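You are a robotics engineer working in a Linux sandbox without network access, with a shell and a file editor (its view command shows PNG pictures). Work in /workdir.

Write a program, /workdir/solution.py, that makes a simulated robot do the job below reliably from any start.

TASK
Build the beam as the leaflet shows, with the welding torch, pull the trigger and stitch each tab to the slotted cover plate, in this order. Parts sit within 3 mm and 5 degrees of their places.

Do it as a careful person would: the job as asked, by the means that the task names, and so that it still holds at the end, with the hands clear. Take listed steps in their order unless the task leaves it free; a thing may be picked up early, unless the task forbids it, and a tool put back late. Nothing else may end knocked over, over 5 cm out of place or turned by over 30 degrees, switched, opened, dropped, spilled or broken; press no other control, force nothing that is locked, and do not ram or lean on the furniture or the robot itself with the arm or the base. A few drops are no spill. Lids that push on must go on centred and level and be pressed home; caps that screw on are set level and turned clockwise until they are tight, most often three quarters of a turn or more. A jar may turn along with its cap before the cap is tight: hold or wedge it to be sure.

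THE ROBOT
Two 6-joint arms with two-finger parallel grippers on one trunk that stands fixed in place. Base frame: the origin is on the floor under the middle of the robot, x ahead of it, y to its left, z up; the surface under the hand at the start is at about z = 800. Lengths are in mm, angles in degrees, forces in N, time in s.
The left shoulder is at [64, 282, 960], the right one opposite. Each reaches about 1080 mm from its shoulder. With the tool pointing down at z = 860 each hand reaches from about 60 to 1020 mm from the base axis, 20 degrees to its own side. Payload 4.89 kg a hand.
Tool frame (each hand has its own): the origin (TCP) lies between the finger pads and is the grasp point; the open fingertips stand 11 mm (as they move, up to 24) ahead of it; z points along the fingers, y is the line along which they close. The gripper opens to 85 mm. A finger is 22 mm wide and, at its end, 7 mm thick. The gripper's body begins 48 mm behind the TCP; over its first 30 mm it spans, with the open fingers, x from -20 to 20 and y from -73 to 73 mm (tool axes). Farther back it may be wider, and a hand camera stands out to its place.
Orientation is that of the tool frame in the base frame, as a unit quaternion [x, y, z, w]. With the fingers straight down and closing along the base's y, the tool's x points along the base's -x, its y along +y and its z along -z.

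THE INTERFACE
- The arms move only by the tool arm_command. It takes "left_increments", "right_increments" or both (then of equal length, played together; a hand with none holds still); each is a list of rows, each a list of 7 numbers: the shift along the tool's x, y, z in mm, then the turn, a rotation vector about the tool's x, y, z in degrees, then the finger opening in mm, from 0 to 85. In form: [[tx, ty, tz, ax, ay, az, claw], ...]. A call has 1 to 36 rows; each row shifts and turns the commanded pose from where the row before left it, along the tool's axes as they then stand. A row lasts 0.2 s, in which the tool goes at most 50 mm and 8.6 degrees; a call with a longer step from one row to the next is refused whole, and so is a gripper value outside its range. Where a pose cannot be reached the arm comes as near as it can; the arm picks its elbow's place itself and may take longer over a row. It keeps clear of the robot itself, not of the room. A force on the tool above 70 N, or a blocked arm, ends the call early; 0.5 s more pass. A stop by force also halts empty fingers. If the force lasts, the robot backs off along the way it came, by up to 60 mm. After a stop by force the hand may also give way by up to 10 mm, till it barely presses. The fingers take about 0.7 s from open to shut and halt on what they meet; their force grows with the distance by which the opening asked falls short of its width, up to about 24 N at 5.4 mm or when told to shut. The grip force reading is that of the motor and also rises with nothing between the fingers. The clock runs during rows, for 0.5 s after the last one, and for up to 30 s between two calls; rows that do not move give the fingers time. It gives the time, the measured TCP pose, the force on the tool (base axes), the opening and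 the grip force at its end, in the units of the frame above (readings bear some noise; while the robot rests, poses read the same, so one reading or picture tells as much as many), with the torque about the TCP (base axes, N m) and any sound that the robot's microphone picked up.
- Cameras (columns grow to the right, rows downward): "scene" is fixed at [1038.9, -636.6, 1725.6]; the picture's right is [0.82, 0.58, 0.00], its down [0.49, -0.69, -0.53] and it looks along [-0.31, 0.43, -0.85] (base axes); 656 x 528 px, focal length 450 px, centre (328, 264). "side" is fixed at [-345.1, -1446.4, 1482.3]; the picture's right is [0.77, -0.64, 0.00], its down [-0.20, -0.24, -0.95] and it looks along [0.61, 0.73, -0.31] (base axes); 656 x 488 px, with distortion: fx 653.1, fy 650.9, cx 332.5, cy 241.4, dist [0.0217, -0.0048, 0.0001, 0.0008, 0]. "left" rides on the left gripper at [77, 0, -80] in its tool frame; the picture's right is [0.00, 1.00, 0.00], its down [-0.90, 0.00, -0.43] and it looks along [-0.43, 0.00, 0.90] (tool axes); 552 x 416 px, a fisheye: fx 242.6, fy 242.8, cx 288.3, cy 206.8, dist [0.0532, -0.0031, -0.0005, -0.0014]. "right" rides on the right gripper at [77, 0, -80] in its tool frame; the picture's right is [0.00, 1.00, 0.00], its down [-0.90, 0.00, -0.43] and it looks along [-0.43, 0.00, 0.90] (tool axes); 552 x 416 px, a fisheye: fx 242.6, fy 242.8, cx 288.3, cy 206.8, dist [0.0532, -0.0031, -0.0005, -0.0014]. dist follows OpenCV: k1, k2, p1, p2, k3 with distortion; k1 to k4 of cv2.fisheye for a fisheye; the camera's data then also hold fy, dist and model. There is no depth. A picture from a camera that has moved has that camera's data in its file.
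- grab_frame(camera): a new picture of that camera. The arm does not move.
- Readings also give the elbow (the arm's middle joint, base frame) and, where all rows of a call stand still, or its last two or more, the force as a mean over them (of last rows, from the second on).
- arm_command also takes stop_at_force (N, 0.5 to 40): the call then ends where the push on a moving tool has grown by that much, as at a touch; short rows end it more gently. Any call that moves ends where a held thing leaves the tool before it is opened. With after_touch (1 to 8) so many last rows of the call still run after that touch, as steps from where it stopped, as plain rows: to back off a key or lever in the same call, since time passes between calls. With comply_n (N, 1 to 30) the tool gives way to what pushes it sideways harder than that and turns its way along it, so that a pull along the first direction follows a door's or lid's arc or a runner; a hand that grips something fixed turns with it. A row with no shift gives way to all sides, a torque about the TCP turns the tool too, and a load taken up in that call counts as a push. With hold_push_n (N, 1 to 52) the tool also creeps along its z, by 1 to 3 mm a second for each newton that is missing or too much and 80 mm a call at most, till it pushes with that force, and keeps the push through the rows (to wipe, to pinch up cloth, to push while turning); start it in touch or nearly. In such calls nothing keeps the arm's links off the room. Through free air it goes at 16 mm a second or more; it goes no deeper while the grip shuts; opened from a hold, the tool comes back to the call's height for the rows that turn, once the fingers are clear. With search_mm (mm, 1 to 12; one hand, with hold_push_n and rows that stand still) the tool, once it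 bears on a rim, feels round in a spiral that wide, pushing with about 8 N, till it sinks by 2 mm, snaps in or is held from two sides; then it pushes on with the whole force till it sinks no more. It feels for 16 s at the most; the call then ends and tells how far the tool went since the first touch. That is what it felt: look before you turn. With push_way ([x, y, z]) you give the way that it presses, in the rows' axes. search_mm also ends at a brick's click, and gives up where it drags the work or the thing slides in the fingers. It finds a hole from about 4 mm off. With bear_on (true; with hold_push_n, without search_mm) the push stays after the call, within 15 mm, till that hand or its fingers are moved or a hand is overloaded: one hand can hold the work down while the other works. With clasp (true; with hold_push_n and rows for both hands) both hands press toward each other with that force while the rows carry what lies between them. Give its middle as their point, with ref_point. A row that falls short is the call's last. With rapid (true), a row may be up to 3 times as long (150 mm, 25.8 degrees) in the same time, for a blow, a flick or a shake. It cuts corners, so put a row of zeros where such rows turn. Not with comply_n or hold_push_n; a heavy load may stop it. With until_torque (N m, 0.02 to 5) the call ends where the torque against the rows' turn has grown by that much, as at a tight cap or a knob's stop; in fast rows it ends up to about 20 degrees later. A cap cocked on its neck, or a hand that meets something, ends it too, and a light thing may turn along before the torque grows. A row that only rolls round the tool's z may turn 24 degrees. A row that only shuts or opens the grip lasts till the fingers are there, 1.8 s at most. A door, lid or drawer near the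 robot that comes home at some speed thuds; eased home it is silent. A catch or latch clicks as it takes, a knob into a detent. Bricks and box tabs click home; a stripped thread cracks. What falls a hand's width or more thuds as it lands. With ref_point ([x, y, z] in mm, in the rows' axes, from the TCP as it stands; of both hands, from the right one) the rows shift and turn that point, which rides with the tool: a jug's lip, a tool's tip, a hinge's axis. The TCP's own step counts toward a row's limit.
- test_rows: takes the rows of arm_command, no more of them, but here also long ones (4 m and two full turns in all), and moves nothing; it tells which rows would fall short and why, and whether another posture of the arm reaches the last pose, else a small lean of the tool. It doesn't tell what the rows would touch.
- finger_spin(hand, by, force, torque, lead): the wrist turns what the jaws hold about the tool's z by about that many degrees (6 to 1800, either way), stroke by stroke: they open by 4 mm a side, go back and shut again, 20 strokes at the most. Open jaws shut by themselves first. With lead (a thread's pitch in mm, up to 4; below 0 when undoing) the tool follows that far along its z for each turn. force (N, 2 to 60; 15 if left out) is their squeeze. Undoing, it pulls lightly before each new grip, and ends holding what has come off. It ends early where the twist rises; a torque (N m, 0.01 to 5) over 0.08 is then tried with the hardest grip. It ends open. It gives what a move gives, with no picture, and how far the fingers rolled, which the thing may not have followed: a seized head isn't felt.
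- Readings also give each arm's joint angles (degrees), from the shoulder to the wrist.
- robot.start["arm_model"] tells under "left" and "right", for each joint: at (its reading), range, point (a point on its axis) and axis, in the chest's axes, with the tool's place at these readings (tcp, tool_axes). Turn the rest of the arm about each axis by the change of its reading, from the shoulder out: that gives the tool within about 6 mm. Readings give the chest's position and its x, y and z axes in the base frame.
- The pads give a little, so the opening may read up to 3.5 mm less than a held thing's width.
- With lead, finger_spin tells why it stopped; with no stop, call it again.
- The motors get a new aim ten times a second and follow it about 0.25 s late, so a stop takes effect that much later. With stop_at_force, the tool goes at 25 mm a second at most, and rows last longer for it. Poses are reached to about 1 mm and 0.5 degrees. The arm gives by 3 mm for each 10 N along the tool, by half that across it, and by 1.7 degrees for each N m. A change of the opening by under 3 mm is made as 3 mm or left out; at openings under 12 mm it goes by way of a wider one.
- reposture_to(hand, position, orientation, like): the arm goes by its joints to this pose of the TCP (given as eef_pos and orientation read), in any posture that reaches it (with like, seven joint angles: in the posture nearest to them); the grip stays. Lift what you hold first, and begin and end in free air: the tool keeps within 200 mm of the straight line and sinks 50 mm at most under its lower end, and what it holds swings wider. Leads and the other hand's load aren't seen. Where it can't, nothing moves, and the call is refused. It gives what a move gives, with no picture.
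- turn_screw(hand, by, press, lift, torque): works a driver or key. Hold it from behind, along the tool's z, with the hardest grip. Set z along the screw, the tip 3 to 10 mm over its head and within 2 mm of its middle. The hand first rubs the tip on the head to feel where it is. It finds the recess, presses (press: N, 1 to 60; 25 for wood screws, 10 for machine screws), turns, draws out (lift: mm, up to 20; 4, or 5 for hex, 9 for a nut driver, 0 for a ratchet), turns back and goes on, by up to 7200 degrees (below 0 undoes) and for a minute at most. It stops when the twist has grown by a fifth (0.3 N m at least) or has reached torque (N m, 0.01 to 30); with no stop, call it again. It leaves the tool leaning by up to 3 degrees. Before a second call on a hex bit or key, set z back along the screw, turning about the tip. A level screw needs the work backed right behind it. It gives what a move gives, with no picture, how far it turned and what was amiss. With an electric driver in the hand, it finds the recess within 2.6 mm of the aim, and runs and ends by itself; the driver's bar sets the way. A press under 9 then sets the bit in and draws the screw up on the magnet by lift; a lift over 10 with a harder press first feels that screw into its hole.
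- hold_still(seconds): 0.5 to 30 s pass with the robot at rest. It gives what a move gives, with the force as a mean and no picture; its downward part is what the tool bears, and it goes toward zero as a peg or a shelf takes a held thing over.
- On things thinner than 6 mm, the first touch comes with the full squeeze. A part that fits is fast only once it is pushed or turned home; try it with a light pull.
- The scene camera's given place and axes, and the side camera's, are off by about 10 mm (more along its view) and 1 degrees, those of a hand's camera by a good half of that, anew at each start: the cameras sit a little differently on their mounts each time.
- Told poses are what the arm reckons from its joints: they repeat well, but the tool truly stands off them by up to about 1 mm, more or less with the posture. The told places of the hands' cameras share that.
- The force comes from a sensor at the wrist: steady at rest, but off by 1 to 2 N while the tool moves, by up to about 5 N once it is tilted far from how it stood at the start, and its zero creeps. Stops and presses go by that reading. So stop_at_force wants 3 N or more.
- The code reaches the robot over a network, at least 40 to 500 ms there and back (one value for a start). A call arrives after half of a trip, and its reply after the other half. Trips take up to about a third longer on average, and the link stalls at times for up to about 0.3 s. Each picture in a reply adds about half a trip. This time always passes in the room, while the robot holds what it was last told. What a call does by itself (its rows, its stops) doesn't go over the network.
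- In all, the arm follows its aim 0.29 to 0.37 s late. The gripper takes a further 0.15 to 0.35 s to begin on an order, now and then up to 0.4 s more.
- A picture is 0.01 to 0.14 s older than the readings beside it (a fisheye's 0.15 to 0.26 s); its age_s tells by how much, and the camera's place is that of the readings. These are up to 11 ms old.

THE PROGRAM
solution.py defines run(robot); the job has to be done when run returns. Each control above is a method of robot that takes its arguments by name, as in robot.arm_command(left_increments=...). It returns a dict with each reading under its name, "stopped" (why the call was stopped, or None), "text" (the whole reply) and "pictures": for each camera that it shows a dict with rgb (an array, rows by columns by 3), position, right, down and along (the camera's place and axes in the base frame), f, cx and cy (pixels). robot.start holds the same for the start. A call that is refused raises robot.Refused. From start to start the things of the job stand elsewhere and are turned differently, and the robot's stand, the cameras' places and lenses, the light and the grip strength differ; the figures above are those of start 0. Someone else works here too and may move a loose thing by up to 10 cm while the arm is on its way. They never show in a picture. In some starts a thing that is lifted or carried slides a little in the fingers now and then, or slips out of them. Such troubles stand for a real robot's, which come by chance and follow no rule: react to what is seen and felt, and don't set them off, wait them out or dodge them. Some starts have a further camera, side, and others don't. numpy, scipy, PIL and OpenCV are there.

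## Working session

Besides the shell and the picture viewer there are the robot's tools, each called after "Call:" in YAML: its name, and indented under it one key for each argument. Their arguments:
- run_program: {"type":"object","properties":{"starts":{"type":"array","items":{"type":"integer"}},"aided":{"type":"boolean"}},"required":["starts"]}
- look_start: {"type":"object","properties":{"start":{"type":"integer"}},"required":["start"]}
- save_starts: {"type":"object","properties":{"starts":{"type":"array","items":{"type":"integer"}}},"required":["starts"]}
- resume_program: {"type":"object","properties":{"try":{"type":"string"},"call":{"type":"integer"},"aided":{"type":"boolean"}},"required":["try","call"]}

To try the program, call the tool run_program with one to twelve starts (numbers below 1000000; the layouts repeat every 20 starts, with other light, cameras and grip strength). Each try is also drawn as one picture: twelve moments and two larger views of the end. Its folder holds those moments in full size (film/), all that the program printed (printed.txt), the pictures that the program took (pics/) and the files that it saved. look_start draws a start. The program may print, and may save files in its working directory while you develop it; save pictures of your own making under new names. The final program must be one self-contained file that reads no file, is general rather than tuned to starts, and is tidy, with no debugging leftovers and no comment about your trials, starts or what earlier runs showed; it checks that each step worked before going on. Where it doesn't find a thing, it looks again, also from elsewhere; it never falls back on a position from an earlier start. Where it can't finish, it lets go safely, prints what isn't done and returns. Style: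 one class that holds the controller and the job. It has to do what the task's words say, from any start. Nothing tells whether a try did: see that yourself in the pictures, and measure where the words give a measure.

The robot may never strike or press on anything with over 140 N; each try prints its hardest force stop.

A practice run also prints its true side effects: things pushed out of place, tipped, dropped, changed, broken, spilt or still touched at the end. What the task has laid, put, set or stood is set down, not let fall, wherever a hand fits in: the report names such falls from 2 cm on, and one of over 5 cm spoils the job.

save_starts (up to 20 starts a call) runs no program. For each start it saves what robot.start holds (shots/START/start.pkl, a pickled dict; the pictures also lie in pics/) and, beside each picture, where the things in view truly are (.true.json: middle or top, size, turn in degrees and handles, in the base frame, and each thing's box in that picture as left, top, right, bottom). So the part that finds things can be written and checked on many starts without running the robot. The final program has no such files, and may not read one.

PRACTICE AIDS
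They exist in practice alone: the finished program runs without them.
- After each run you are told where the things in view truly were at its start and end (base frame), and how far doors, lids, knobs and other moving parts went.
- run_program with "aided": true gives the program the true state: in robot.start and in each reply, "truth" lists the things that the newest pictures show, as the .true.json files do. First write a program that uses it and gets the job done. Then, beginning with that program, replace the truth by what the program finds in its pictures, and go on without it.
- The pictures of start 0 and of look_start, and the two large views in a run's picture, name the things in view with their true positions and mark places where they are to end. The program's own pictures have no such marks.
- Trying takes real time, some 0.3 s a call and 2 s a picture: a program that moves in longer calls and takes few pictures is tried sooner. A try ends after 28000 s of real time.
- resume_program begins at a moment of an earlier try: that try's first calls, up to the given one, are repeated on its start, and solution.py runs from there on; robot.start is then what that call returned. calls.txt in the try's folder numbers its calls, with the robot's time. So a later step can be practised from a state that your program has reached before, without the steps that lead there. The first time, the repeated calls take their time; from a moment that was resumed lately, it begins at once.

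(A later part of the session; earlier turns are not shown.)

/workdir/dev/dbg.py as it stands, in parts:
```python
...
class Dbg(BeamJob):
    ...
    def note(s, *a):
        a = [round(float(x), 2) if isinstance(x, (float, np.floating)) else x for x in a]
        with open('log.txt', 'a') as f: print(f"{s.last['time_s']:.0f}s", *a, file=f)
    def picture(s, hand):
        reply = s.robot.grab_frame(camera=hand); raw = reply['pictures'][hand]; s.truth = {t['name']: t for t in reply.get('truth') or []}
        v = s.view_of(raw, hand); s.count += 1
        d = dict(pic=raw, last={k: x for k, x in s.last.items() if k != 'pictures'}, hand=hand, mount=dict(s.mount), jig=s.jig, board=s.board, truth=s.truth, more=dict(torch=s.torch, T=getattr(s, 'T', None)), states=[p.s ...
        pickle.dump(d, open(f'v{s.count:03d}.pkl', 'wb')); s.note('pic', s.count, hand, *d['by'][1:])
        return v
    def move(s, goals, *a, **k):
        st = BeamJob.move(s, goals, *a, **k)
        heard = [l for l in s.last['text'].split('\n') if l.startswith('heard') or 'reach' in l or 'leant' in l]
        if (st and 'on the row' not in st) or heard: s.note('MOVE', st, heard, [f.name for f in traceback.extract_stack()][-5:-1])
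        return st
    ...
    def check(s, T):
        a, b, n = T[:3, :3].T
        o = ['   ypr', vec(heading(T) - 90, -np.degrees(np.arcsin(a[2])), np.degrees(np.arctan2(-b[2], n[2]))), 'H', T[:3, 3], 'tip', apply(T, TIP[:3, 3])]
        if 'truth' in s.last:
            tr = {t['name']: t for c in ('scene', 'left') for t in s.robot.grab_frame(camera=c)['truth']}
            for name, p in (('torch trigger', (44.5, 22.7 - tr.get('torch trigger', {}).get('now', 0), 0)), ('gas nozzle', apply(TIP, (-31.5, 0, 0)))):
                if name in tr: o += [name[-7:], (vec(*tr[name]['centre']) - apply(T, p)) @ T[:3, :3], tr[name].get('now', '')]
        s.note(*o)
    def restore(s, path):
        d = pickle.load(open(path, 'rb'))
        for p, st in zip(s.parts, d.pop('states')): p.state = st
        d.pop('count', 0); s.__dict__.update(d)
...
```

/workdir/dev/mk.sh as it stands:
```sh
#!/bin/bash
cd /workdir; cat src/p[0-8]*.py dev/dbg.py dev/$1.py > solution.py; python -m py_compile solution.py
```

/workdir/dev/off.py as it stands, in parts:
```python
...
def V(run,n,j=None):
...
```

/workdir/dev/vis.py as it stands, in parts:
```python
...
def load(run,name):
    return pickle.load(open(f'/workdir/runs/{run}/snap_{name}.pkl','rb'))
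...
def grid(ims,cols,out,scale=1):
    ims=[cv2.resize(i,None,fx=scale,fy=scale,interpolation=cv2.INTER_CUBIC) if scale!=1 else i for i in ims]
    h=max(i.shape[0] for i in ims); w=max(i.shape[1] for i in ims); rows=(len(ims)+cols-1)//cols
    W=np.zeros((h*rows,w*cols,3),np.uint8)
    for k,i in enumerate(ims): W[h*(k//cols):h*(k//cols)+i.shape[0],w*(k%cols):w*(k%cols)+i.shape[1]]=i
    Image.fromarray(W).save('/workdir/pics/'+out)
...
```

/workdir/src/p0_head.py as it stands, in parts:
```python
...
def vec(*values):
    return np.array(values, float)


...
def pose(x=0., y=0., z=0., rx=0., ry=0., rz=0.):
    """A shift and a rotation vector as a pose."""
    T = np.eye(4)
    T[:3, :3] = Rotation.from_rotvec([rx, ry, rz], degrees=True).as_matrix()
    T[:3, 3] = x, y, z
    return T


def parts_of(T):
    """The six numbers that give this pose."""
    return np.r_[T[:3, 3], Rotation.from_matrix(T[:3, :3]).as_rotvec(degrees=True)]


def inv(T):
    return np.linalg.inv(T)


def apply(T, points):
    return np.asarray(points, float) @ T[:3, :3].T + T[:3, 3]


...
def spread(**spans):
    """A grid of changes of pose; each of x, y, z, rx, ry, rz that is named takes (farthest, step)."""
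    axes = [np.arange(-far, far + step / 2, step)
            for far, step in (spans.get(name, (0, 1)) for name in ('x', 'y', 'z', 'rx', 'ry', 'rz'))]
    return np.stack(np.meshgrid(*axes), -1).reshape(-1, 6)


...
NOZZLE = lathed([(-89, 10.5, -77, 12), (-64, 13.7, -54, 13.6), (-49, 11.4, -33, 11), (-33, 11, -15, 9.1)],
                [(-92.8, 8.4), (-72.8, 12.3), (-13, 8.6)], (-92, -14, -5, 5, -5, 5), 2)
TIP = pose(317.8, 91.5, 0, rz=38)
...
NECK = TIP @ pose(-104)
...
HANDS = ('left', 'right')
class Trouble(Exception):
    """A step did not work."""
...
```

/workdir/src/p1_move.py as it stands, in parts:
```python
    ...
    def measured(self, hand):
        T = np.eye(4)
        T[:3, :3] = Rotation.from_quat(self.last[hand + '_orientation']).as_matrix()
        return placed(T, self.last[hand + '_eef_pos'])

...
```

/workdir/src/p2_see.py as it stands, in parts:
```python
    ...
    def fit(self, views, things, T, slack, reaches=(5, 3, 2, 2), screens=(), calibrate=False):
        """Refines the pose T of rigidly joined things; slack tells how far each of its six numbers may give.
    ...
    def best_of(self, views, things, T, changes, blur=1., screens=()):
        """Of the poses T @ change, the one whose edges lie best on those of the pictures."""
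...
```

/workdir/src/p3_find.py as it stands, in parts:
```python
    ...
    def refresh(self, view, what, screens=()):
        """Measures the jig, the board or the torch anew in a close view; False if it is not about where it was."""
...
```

```bash
cd /workdir; cat runs/036_start6/log.txt | cut -c1-220; cat > dev/show.py <<'E'
from off import *
run=sys.argv[1]; ns=[int(a) for a in sys.argv[2:]]
ims=[]
for n in ns:
    j,v=V(run,n); ims.append((255*np.clip(v.rgb*.85,0,1)**.75).astype(np.uint8))
grid(ims,2 if len(ims)<5 else 3,'a.png',1.4 if len(ims)<5 else 1)
E
cd dev; python show.py 036 9 10 14 15 16 13
```

```text
447s pic 1 right take_torch find look_from
447s find torch 0.81
463s pic 2 right run take_torch look_from
463s refresh torch [ 0.9   0.35 -1.1 ] 0.9
486s pic 3 right <module> run hand_over
486s watch [-1.16 -0.08 -3.7   1.46  1.04  2.35] 0.64
486s    ypr [18.09 -4.01 -2.14] H [ 710.64 -208.25  918.3 ] tip [525.38  64.5  943.91] trigger [ 0.44 -1.24 -6.26] -0.0
493s pic 4 left run hand_over look_from
493s watch [ 0.4   0.25  4.22 -4.03 -0.31 -1.13] 0.89
493s    ypr [18.13 -3.7   2.05] H [ 710.79 -206.41  914.39] tip [525.12  66.72 931.64] trigger [-0.65  0.63 -0.39] -0.0  nozzle [-0.13  0.32 -0.71] 
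497s pic 5 left run hand_over look_from
497s watch [-0.02 -0.04 -0.06 -0.12  0.04  0.  ] 0.89
497s    ypr [18.1  -3.75  2.16] H [ 710.78 -206.44  914.45] tip [525.27  66.79 931.78] trigger [-0.95 -0.31 -0.46] -0.0  nozzle [-0.14  0.48 -0.86] 
512s pic 6 left run regrip watch_hanging
512s pic 7 right run regrip watch_hanging
512s watch [-0.    0.14 -0.43 -1.18  1.31 -2.79] 0.87
512s    ypr [ 16.   -17.09   0.65] H [ 691.07 -202.74  865.45] tip [519.29  64.33 957.85] trigger [-1.1  -0.21  0.05] -0.0  nozzle [ 0.08  0.43 -0.82] 
520s pic 8 left run regrip watch_hanging
520s pic 9 right run regrip watch_hanging
520s watch [-0.02 -0.02 -0.3   0.97 -0.1  -0.08] 0.77
520s    ypr [ 15.92 -16.57  -0.2 ] H [ 690.92 -203.25  866.82] tip [519.4   64.47 957.76] trigger [-1.08 -0.44 -1.33] -0.0  nozzle [ 0.03  0.52 -0.66] 
534s MOVE None ['heard: click'] ['run', 'regrip', 'grip', 'go']
534s regrip 42.2 20.3 [-0.1, -1.6, -1.3] 0, 1319.1]
right joints allow a turn about the tool's z of: [90.0, -250.0]
chest position: [0.1, -0.1, 960.0]
chest axes: [[1.0, 0.0, -0.0001], [0.0, 1.0, 0.0001], [0.0001, -0.0001, 1.0]]
heard: click
534s pic 10 right _run_code <module> run
534s    ypr [ 15.92 -16.57  -0.2 ] H [ 690.92 -203.25  866.82] tip [519.4   64.47 957.76] trigger [-0.18  1.75  3.63] 4.1  nozzle [ 0.63 -0.43  2.3 ] 
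538s pic 11 left _run_code <module> run
538s    ypr [17.5 -3.   5.5] H [ 718.3  -217.68  934.2 ] tip [535.86  58.05 942.07] trigger [-0.22  1.9   5.49] 4.0  nozzle [ 0.7  -1.86  4.18] 
538s [-1.3, -0.8, 3.6] 17.3 37.5 [-1.1, -0.9, -12.3] 41.9 20.4
543s pic 12 left _run_code <module> run
543s    ypr [15. 11. 11.] H [ 718.97 -223.25 1004.16] tip [552.33  51.62 926.38] trigger [-1.65  1.71  3.98] 4.0  nozzle [ 0.01 -1.69  6.16] 
543s [-2.1, -0.2, 5.0] 17.3 37.9 [0.9, -1.3, -14.0] 41.9 20.3
548s pic 13 left _run_code <module> run
548s    ypr [12.5 25.  16.5] H [ 714.42 -206.29 1068.55] tip [568.8   45.19 910.69] trigger [-1.86  1.06  2.94] 4.0  nozzle [-0.86 -1.61  8.11] 
548s [-2.8, -1.6, 6.4] 17.3 37.7 [3.2, 0.6, -15.3] 41.6 20.3
553s pic 14 left _run_code <module> run
553s    ypr [10. 39. 22.] H [ 707.96 -168.48 1121.64] tip [585.27  38.77 895.  ] trigger [-2.76  0.91  0.48] 4.0  nozzle [-1.77 -1.46  8.6 ] 
553s [-5.7, 2.4, 6.1] 17.3 38.1 [6.6, -2.8, -15.8] 41.6 20.1
557s pic 15 left _run_code <module> run
557s    ypr [10. 39. 22.] H [ 707.96 -168.48 1093.64] tip [585.27  38.77 867.  ] trigger [-2.76  0.91  0.48] 4.0  nozzle [-1.14 -1.16  7.88] 
563s pic 16 left _run_code <module> run
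563s    ypr [10. 39. 22.] H [ 707.54 -318.48 1093.64] tip [ 584.85 -111.23  867.  ] trigger [-1.91  1.02  1.26] 4.0  nozzle [-0.93  0.21  8.62] 
563s KEEP hover
```

View /workdir/pics/a.png

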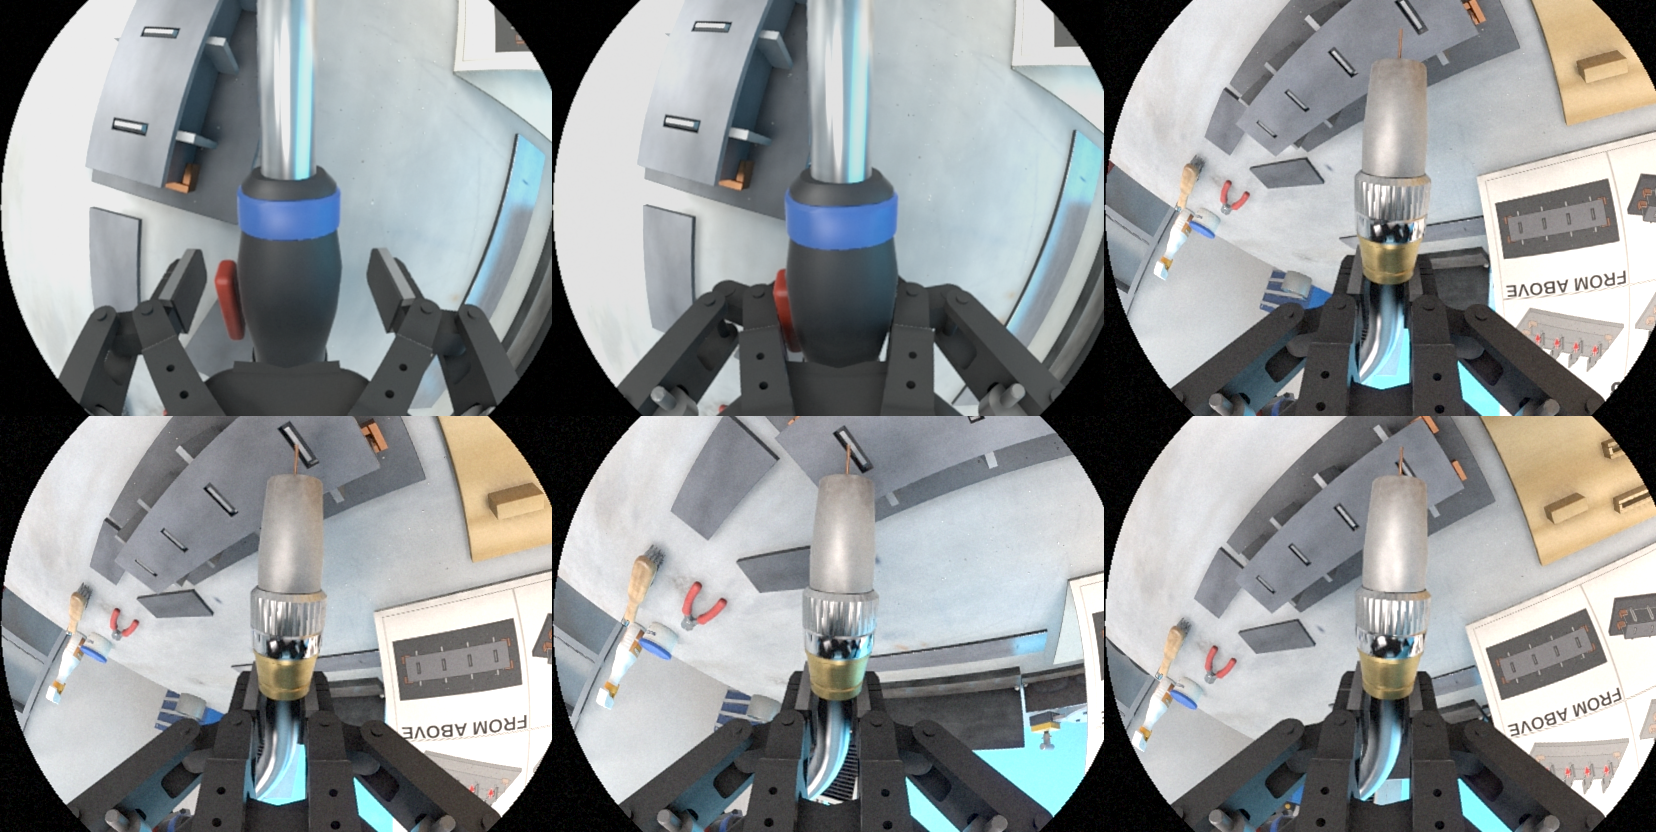

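View /workdir/runs/036_start6/film.png

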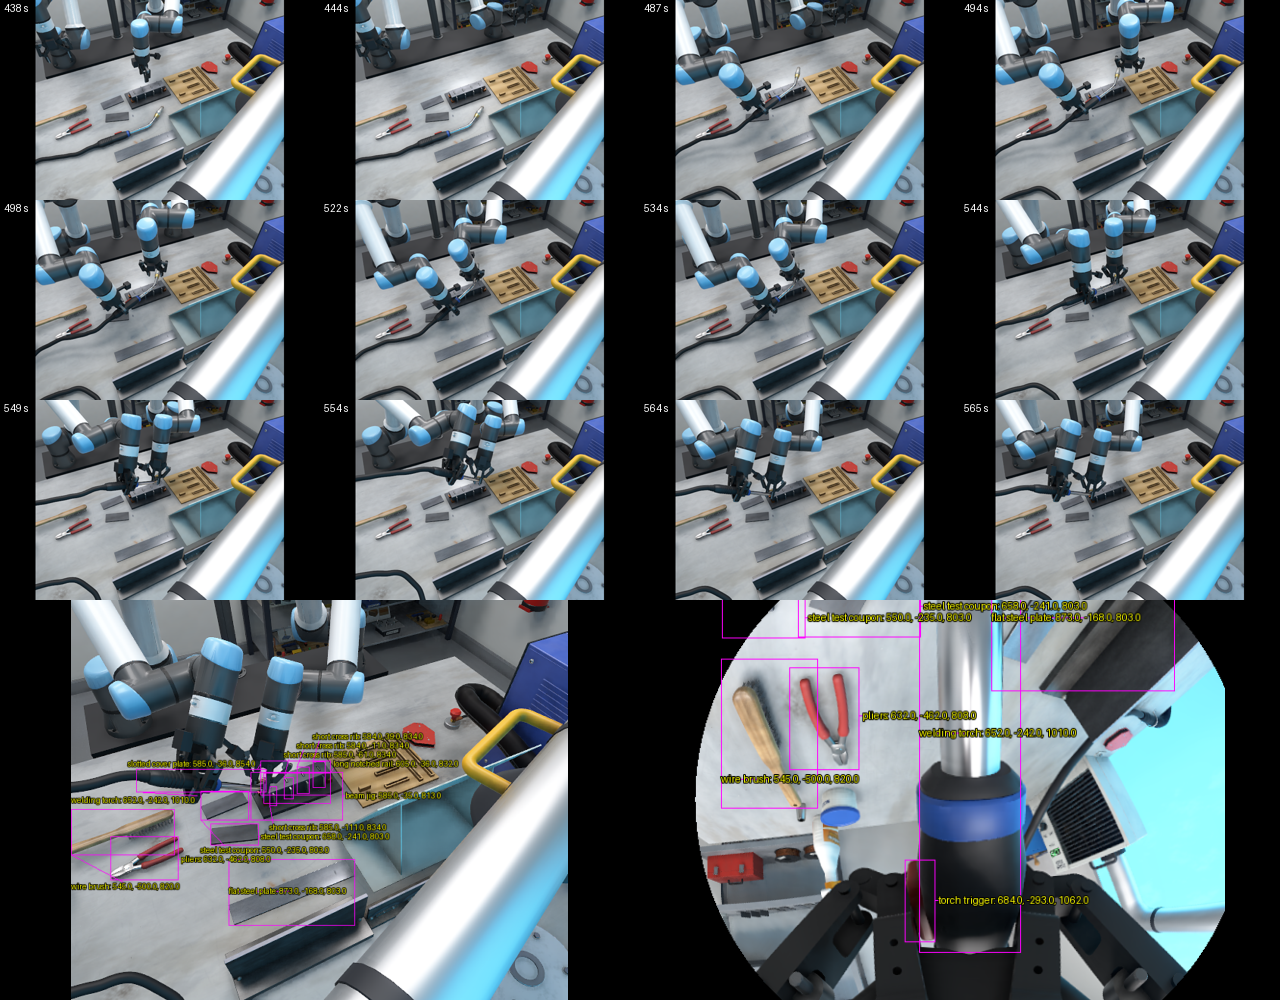

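```bash
cd /workdir; tail -3 runs/036_start6/calls.txt; cat dev/glow.py; cat dev/e25.py | head -50; cat > src/p6_weld.py <<'E'

    # ------------------------------------------------------------------ welding

    def wire(self, view, T):
        """The pose of the torch, so that its nozzle is where the left hand's view shows it. T is where it was."""
        nozzle = [(NOZZLE, inv(NECK) @ TIP)]
        G = self.best_of([view], nozzle, T @ NECK, spread(x=(4, 2), z=(8, 2), ry=(8, 1), rz=(3, 1)), 1.2)
        G, share = self.fit([view], nozzle, G, (4, 4, 4, 0, 4, 4), (4, 3, 2, 2))
        self.note('wire', parts_of(inv(T @ NECK) @ G), share, apply(inv(view.tool) @ G @ inv(NECK), TIP[:3, 3]))
        if share < .55:
            raise Trouble('the nozzle is not where the hands should have it')
        return G @ inv(NECK)

    def shift(self, way, **options):
        """Moves the torch with both hands without turning it."""
        return self.move({hand: pose(*way) @ self.aim[hand] for hand in HANDS}, **options)
E
cat > dev/r3.py <<'E'
def run(robot):
    j = Dbg(robot); j.restore('/workdir/runs/036_start6/hover.pkl')
    T = j.T
    def look():
        nonlocal T
        v = j.picture('left'); T = j.wire(v, T); j.check(T)
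        scr = [(NOZZLE.boxes * (1, 1) * np.array([1, 2, 2])[:, None], T @ TIP)]
        ok = j.refresh(v, 'jig', scr)
        tip = apply(inv(j.jig) @ T, TIP[:3, 3]); j.note('tip in jig', tip, 'elev', np.degrees(np.arcsin(-(T @ TIP)[2, 0])))
        return tip
    def sh(d, **k):
        nonlocal T
        before = j.measured('left'); st = j.shift(j.jig[:3, :3] @ d, **k); T = j.measured('left') @ inv(before) @ T
        return st
    sh(vec(100, 0, 20), step=15, rest=2); tip = look()
    sh(vec(25, 0, 63) - tip, step=10, rest=2); tip = look()
    sh(vec(25, 0, 61) - tip, step=10, rest=2); tip = look()
    J = j.jig
    for k in range(8):
        sh(vec(0, 0, -1), rest=3)
        j.note('F', *[j.last[h + k] for h in HANDS for k in ('_force', '_torque')], [l for l in j.last['text'].split('\n') if 'heard' in l])
        j.jig = J; v = j.picture('left'); j.note('tip', apply(inv(J) @ T, TIP[:3, 3]))
    sh(vec(0, 0, 20), rest=3); T = T; look()
E
dev/mk.sh r3
```

```text
281 563.6 s grab_frame
282 564.1 s grab_frame
283 564.7 s grab_frame
import sys,glob; sys.path.insert(0,'/workdir/dev')
from vis import *
run=sys.argv[1]; ims=[]
for f in sorted(glob.glob(f'/workdir/runs/{run}/snap_s*.pkl')):
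    p=pickle.load(open(f,'rb'))['pic']; q=proj(p,[636,-150,857]).astype(int)
    ims.append(cv2.resize(p['rgb'][q[1]-45:q[1]+35,q[0]-40:q[0]+40],None,fx=4,fy=4,interpolation=cv2.INTER_CUBIC))
grid(ims,6,'glow.png',1)
def run(robot):
    b = TX(robot); b.quiet = True
    B = ('left', 'right')
    b.O, b.F = A(760, -375, 870), tframe(2.5, -16.2, -1); b.adopt(b.O, b.F); b.grip['right'] = 70
    import io, contextlib
    def hush(f, *a, **k):
        with contextlib.redirect_stdout(io.StringIO()): return f(*a, **k)
    def line(tag):
        b.est(('scene', 'left')); r = b.last
        print(tag, angles(b.F), 'in', (b.pose('right')[1].T @ (b.O + b.F @ A(40, 0, 0) - b.pose('right')[0])).round(1), 'l', (b.F.T @ (b.pose('left')[0] - b.O)).round(0), 'Fr', (b.F.T @ r['right_force']).round(0), 'Tr', (b.F.T @ r['right_torque']).round(2)[0], 'w', r['right_grip_width'], r['right_finger_force'], 'trig', b.T.get('torch trigger', {}).get('now'), 't', r['time_s'], r['stopped'] or '')
    for ypr in ((-8, 30, 28), (-12, 20, 45), (-3, 42, 18), (-14, 12, 58)):
        hush(b.deep, 40, 22); line('grip'); O0, F0 = b.O.copy(), b.F.copy(); a0 = dict(b.aim)
        way = [(A(2, -4, 0), (670, -80, 955)), (A(*ypr) * .35, (660, -120, 930)), (A(*ypr) * .7, (645, -150, 905)), (A(*ypr), (635, -160, 880))]
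        for q, p in way: hush(b.tip_to, p, tframe(*q), hands=B)
        line(str(ypr))
        for k in range(3):
            for y in (-110, -160, -210, -260):
                hush(b.tip_to, (635, y, 880), hands=B); hush(b.tip_to, (635, y, 868), hands=B, still=5)
            line('   ')
        for q, p in way[::-1]: hush(b.tip_to, p, tframe(*q), hands=B)
        b.both(a0, 10, still=2); b.O, b.F = O0, F0; line('back')
        b.go('right', g=70, still=5); b.est(('scene', 'left'))
```

Call:
resume_program:
  try: "036_start6"
  call: 283
  aided: true

```text
start 6: the program ran to its end; ended at 603 s after 32 calls; force stops 0; side effects: torch trigger is still touched; picture: runs/037_start6/film.png
truly, at the start (base frame, mm): long notched rail middle [615.0, 347.0, 829.0], turned 0.0 degrees; long notched rail middle [615.0, 307.0, 829.0], turned 0.0 degrees; short cross rib middle [534.0, 237.0, 831.0], turned -90.0 degrees; short cross rib middle [588.0, 237.0, 831.0], turned -90.0 degrees; short cross rib middle [642.0, 237.0, 831.0], turned -90.0 degrees; short cross rib middle [696.0, 237.0, 831.0], turned -90.0 degrees; slotted cover plate middle [615.0, 141.0, 827.0], turned 0.0 degrees; welding torch middle [745.0, -191.0, 814.0], turned -144.0 degrees; beam jig middle [585.0, -35.0, 813.0], turned -90.0 degrees; trigger mode dial middle [730.0, 545.0, 1068.0], turned to 0.0 degrees (shut 0.0, open 70.0); steel test coupon middle [550.0, -235.0, 803.0], turned -86.0 degrees; steel test coupon middle [658.0, -241.0, 803.0], turned -109.0 degrees; gas nozzle middle [720.0, -17.0, 813.0], turned -144.0 degrees; gas test button middle [733.0, 612.0, 985.0], slid to -0.0 (shut 0.0, open 4.0); torch trigger middle [761.0, -268.0, 815.0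], slid to -0.0 (shut 0.0, open 4.0); welding magnet middle [555.0, 426.0, 808.0], turned 10.0 degrees
truly, at the end (base frame, mm): long notched rail middle [565.0, -36.0, 832.0], turned -90.0 degrees; long notched rail middle [605.0, -36.0, 832.0], turned -90.0 degrees; short cross rib middle [585.0, -110.0, 834.0], turned 1.0 degrees; short cross rib middle [585.0, -61.0, 834.0], turned 0.0 degrees; short cross rib middle [584.0, -11.0, 834.0], turned 0.0 degrees; short cross rib middle [584.0, 39.0, 834.0], turned 0.0 degrees; slotted cover plate middle [585.0, -36.0, 854.0], turned -90.0 degrees; welding torch middle [658.0, -148.0, 1007.0], turned -133.0 degrees; torch trigger middle [689.0, -200.0, 1058.0], slid to 4.0 (shut 0.0, open 4.0); gas nozzle middle [607.0, -24.0, 893.0], turned -133.0 degrees; beam jig middle [585.0, -35.0, 813.0], turned -90.0 degrees; steel test coupon middle [658.0, -241.0, 803.0], turned -109.0 degrees; steel test coupon middle [550.0, -235.0, 803.0], turned -86.0 degrees; flat steel plate middle [873.0, -168.0, 803.0], turned -92.0 degrees; beam parts board middle [615.0, 235.0, 812.0], turned -90.0 degrees; leaflet middle [865.0, 210.0, 933.0], turned -90.0 degrees
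truly, parts that move: trigger mode dial turns from 0 (shut) to 70 (open) degrees: 0 at the start, 0 to 0 on the way, 0 at the end; gas test button slides from 0 (shut) to 4 (open) mm: -0 at the start, -0 to -0 on the way, -0 at the end; torch trigger slides from 0 (shut) to 4 (open) mm: -0 at the start, -0 to 4.1 on the way, 4 at the end
```

```bash
cd /workdir; cat runs/037_start6/log.txt | cut -c1-220
```

```text
568s pic 1 left <module> run look
568s wire [-0.71  0.83  3.4   0.05 -5.04 -0.17] 0.96 [104.63   4.91   6.78]
568s    ypr [10.76 35.45 18.43] H [ 711.45 -226.57 1104.31] tip [580.95  -4.92 896.43] trigger [-0.67 -1.2   9.86] 4.0  nozzle [-0.99  0.49 -0.36] 
568s refresh jig [ 0.71 -0.25  0.27] 0.89
568s tip in jig [30.61  4.3  96.43] elev 37.99
573s pic 2 left <module> run look
573s wire [ 0.11  0.09  0.07 -0.    0.02 -0.37] 0.96 [104.72   5.48   6.75]
573s    ypr [10.55 35.3  18.52] H [ 714.87 -232.44 1071.06] tip [585.17  -9.84 863.72] trigger [-1.05 -1.57  9.67] 4.0  nozzle [-0.37  0.05 -1.66] 
573s refresh jig [0.3  0.12 0.07] 0.79
573s tip in jig [25.38 -0.05 63.72] elev 37.94
577s pic 3 left <module> run look
577s wire [ 0.   -0.03  0.07 -0.    0.    0.08] 0.96 [104.73   5.37   6.69]
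577s    ypr [10.42 35.38 18.64] H [ 714.71 -233.28 1068.61] tip [585.62 -10.77 860.77] trigger [-0.78 -0.57  9.61] 4.0  nozzle [-0.87  0.2  -0.84] 
577s refresh jig [-0.16 -0.22 -0.01] 0.82
577s tip in jig [24.6  -0.28 60.77] elev 38.07
582s F [-6.1, 1.0, 7.5] [0.39, -0.52, -0.79] [7.4, -1.3, -16.0] [-0.06, 0.25, -0.36] []
582s pic 4 left _run_code <module> run
582s tip [25.02 -0.59 59.42]
584s F [-5.5, 1.6, 7.2] [0.32, -0.48, -0.72] [6.5, -2.0, -15.7] [-0.08, 0.25, -0.28] []
584s pic 5 left _run_code <module> run
584s tip [24.5   0.04 58.64]
587s F [-5.7, 2.2, 7.9] [0.29, -0.47, -0.72] [6.7, -2.3, -15.7] [-0.07, 0.29, -0.3] []
587s pic 6 left _run_code <module> run
587s tip [24.3  -0.06 57.44]
589s F [-4.7, 1.6, 8.2] [0.27, -0.42, -0.68] [6.1, -2.1, -14.9] [0.08, 0.39, -0.26] []
589s pic 7 left _run_code <module> run
589s tip [24.7   0.36 57.43]
591s F [-5.8, 2.1, 9.5] [0.34, -0.4, -0.71] [6.8, -2.8, -14.5] [0.08, 0.47, -0.28] []
591s pic 8 left _run_code <module> run
591s tip [24.66  0.26 56.93]
594s F [-6.9, 0.5, 10.9] [0.45, -0.36, -0.68] [7.7, -2.4, -13.7] [0.11, 0.53, -0.37] []
594s pic 9 left _run_code <module> run
594s tip [25.    0.24 56.63]
596s F [-5.8, 1.7, 11.2] [0.46, -0.35, -0.69] [7.9, -3.3, -13.2] [0.15, 0.56, -0.4] []
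596s pic 10 left _run_code <module> run
596s tip [24.7  -0.06 56.33]
599s F [-6.0, 2.3, 12.1] [0.42, -0.33, -0.66] [7.4, -3.6, -14.0] [0.13, 0.55, -0.37] []
599s pic 11 left _run_code <module> run
599s tip [24.64  0.47 55.63]
601s pic 12 left <module> run look
601s wire [-0.06 -0.06  0.46  0.   -0.46 -0.21] 0.94 [104.78   5.79   5.39]
601s    ypr [10.52 35.16 18.42] H [ 715.24 -233.51 1080.71] tip [585.48 -10.3  874.05] trigger [-0.58 -1.03  9.22] 4.0  nozzle [-0.32 -0.04 -0.7 ] 
601s refresh jig [-0.18 -0.09 -0.06] 0.79
601s tip in jig [25.26 -0.02 74.05] elev 37.8
```

```bash
cd /workdir/dev; cat > crop.py <<'E'
from off import *
run=sys.argv[1]; x0,y0,x1,y1,s=[int(a) for a in sys.argv[2].split(',')]; cols=int(sys.argv[3]); ns=[int(a) for a in sys.argv[4:]]
ims=[]
for n in ns:
    j,v=V(run,n); im=cv2.resize(v.raw[y0:y1,x0:x1],None,fx=s,fy=s,interpolation=cv2.INTER_CUBIC); cv2.putText(im,str(n),(5,15),0,.5,(255,255,0),1); ims.append(im)
grid(ims,cols,'a.png',1)
E
python crop.py 037 250,0,350,90,4 4 1 2 3 4 5 6 7 8 9 10 11 12
```

```text
(no output)
```

View /workdir/pics/a.png

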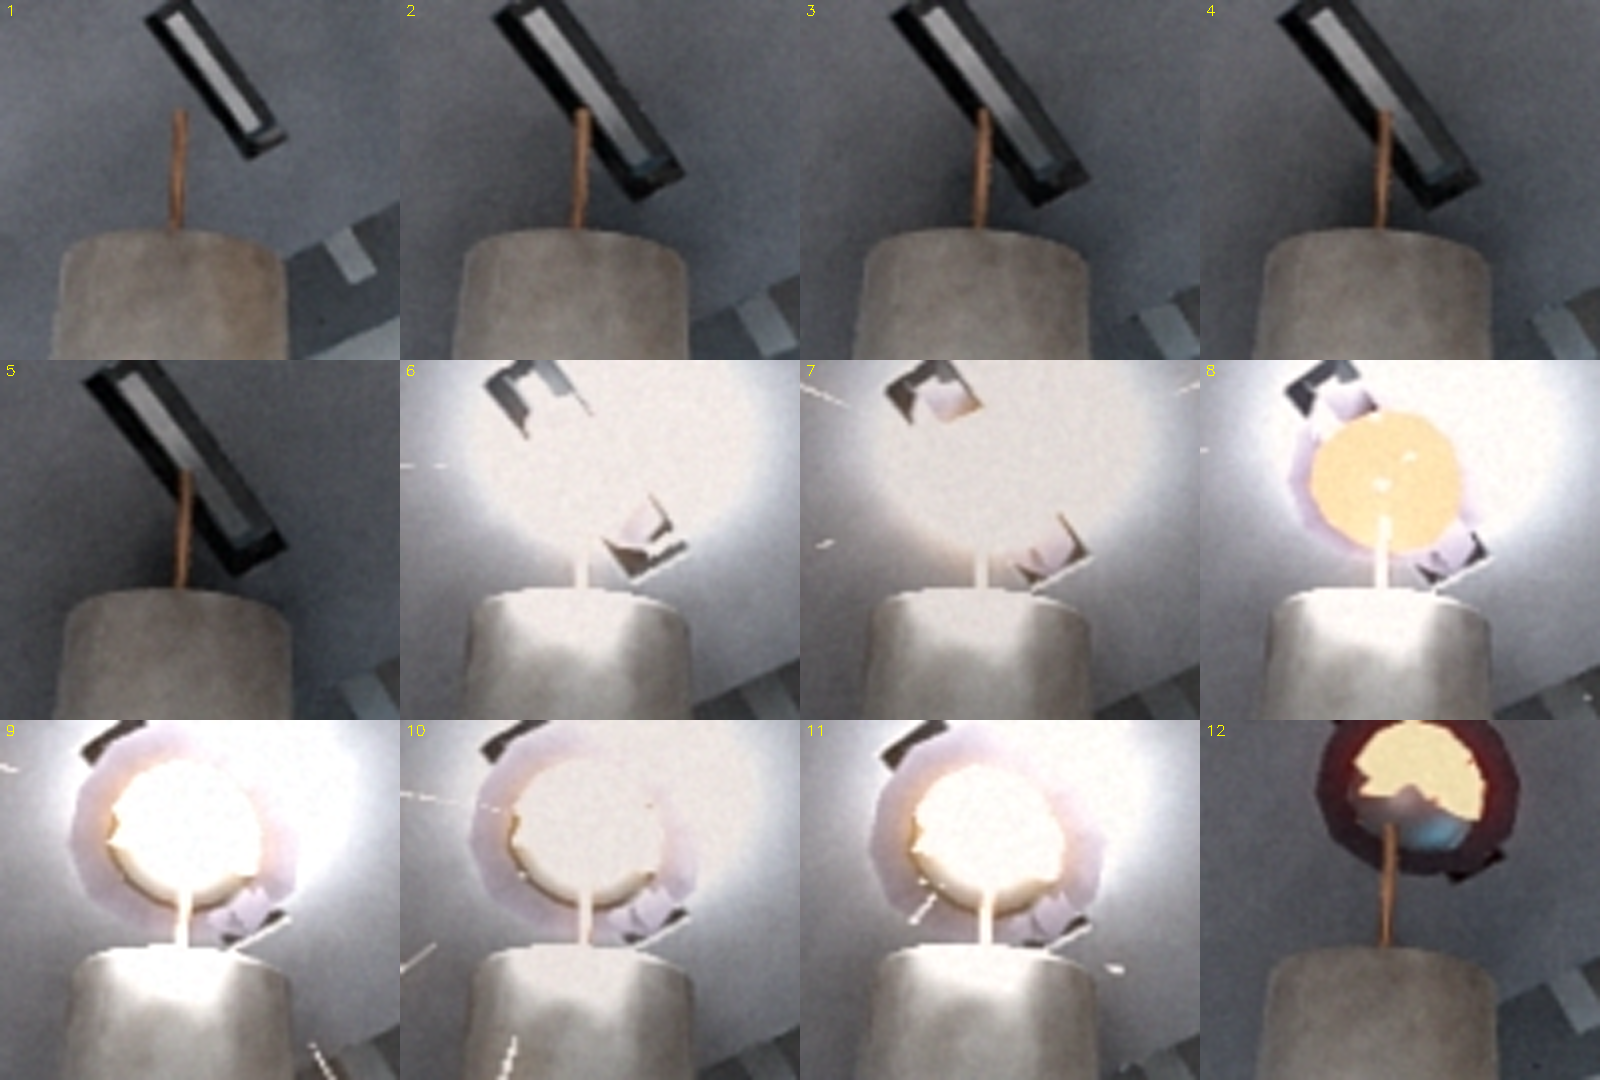

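```bash
cd /workdir; ls pics | head -80; ls -t pics | grep -i -E "leaf|bead"
```

```text
a.png
b.png
b1.png
beads.png
beads020.png
beads021.png
beads022.png
beads023.png
gb.png
glow.png
m0.png
m1.png
r11.png
r12.png
r13.png
tq.png
beads023.png
beads.png
beads022.png
beads021.png
beads020.png
```

```bash
cd /workdir/dev; python - <<'E'
from off import *
j,v=V('036',15)
# leaflet: front edge x=J+180, z up to 1065
ims=[cv2.resize(v.raw[150:416,330:552],None,fx=3,fy=3,interpolation=cv2.INTER_CUBIC)]
im=np.array(Image.open('/workdir/pics/beads023.png').convert('RGB')); print(im.shape)
ims.append(cv2.resize(im,None,fx=800/im.shape[1],fy=800/im.shape[1]))
grid(ims,2,'a.png')
E
grep -l leaf /workdir/dev/e*.py; ls /workdir/runs/00[2-5]*/ | head -60
```

```text
(420, 1800, 3)
/workdir/dev/e1.py
/workdir/runs/002_start0/:
calls.txt
film
film.png
pics
printed.txt
snap_board0.pkl
snap_board1.pkl
snap_board2.pkl
snap_jig0.pkl
snap_jig1.pkl
snap_leaf0.pkl
snap_leaf1.pkl
snap_leaf2.pkl
snap_leaf3.pkl
snap_leaf4.pkl
snap_leaf5.pkl
snap_leaf6.pkl
snap_torch0.pkl
snap_torch1.pkl
solution.py

/workdir/runs/003_start0/:
calls.txt
film
film.png
pics
printed.txt
snap_g0.pkl
snap_g30.pkl
snap_g33.pkl
snap_g36.pkl
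snap_g39.pkl
snap_g42.pkl
snap_g45.pkl
snap_g48.pkl
snap_g52.pkl
snap_r.pkl
snap_s.pkl
snap_t0.pkl
snap_z835.pkl
snap_z860.pkl
snap_z900.pkl
snap_z960.pkl
solution.py

/workdir/runs/004_start0/:
calls.txt
film
film.png
pics
printed.txt
snap_lb0.pkl
snap_lb1.pkl
snap_lb2.pkl
snap_lb3.pkl
snap_lb4.pkl
snap_lb5.pkl
snap_lc0.pkl
snap_lr0.pkl
```

View /workdir/pics/a.png

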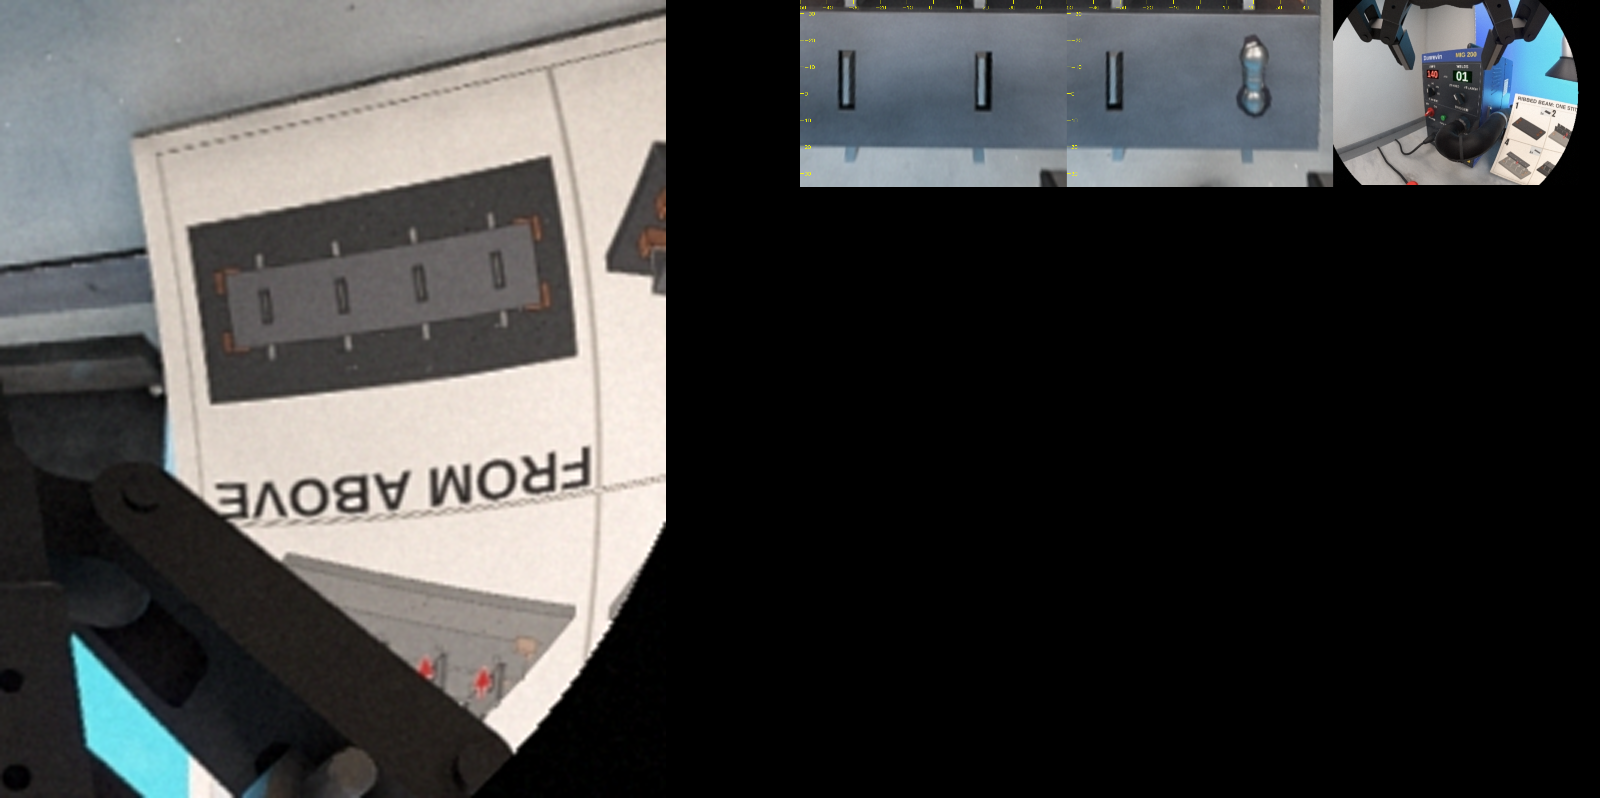

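```bash
cd /workdir/dev; python - <<'E'
from off import *
ims=[]
for n in ('leaf0','leaf2','leaf4','leaf5'):
    ims.append(load('002_start0',n)['pic']['rgb'])
grid(ims,2,'a.png',1.5)
ims=[np.array(Image.open(f'/workdir/pics/beads02{k}.png').convert('RGB')) for k in range(4)]
print([i.shape for i in ims])
ims=[cv2.resize(i,None,fx=1500/i.shape[1],fy=1500/i.shape[1]) for i in ims]
Image.fromarray(np.vstack(ims)).save('/workdir/pics/b.png')
E
cat beads.py | head -30
```

```text
[(420, 1800, 3), (420, 1800, 3), (420, 1800, 3), (420, 1800, 3)]
import sys; sys.path.insert(0,'/workdir/dev')
from vis import *
run=sys.argv[1]
p=load(run,'bead')['pic']; q=load(run,'bead2')['pic']
ims=[ro(p,(636,-135,857),(0,1,0),(1,0,0),(-50,50),(-35,35),6),ro(q,(636,-235,857),(0,1,0),(1,0,0),(-50,50),(-35,35),6)][::-1]
ims.append(np.ascontiguousarray(load(run,'panel')['pic']['rgb'][::-1,::-1]))
grid(ims,3,'beads.png',1)
```

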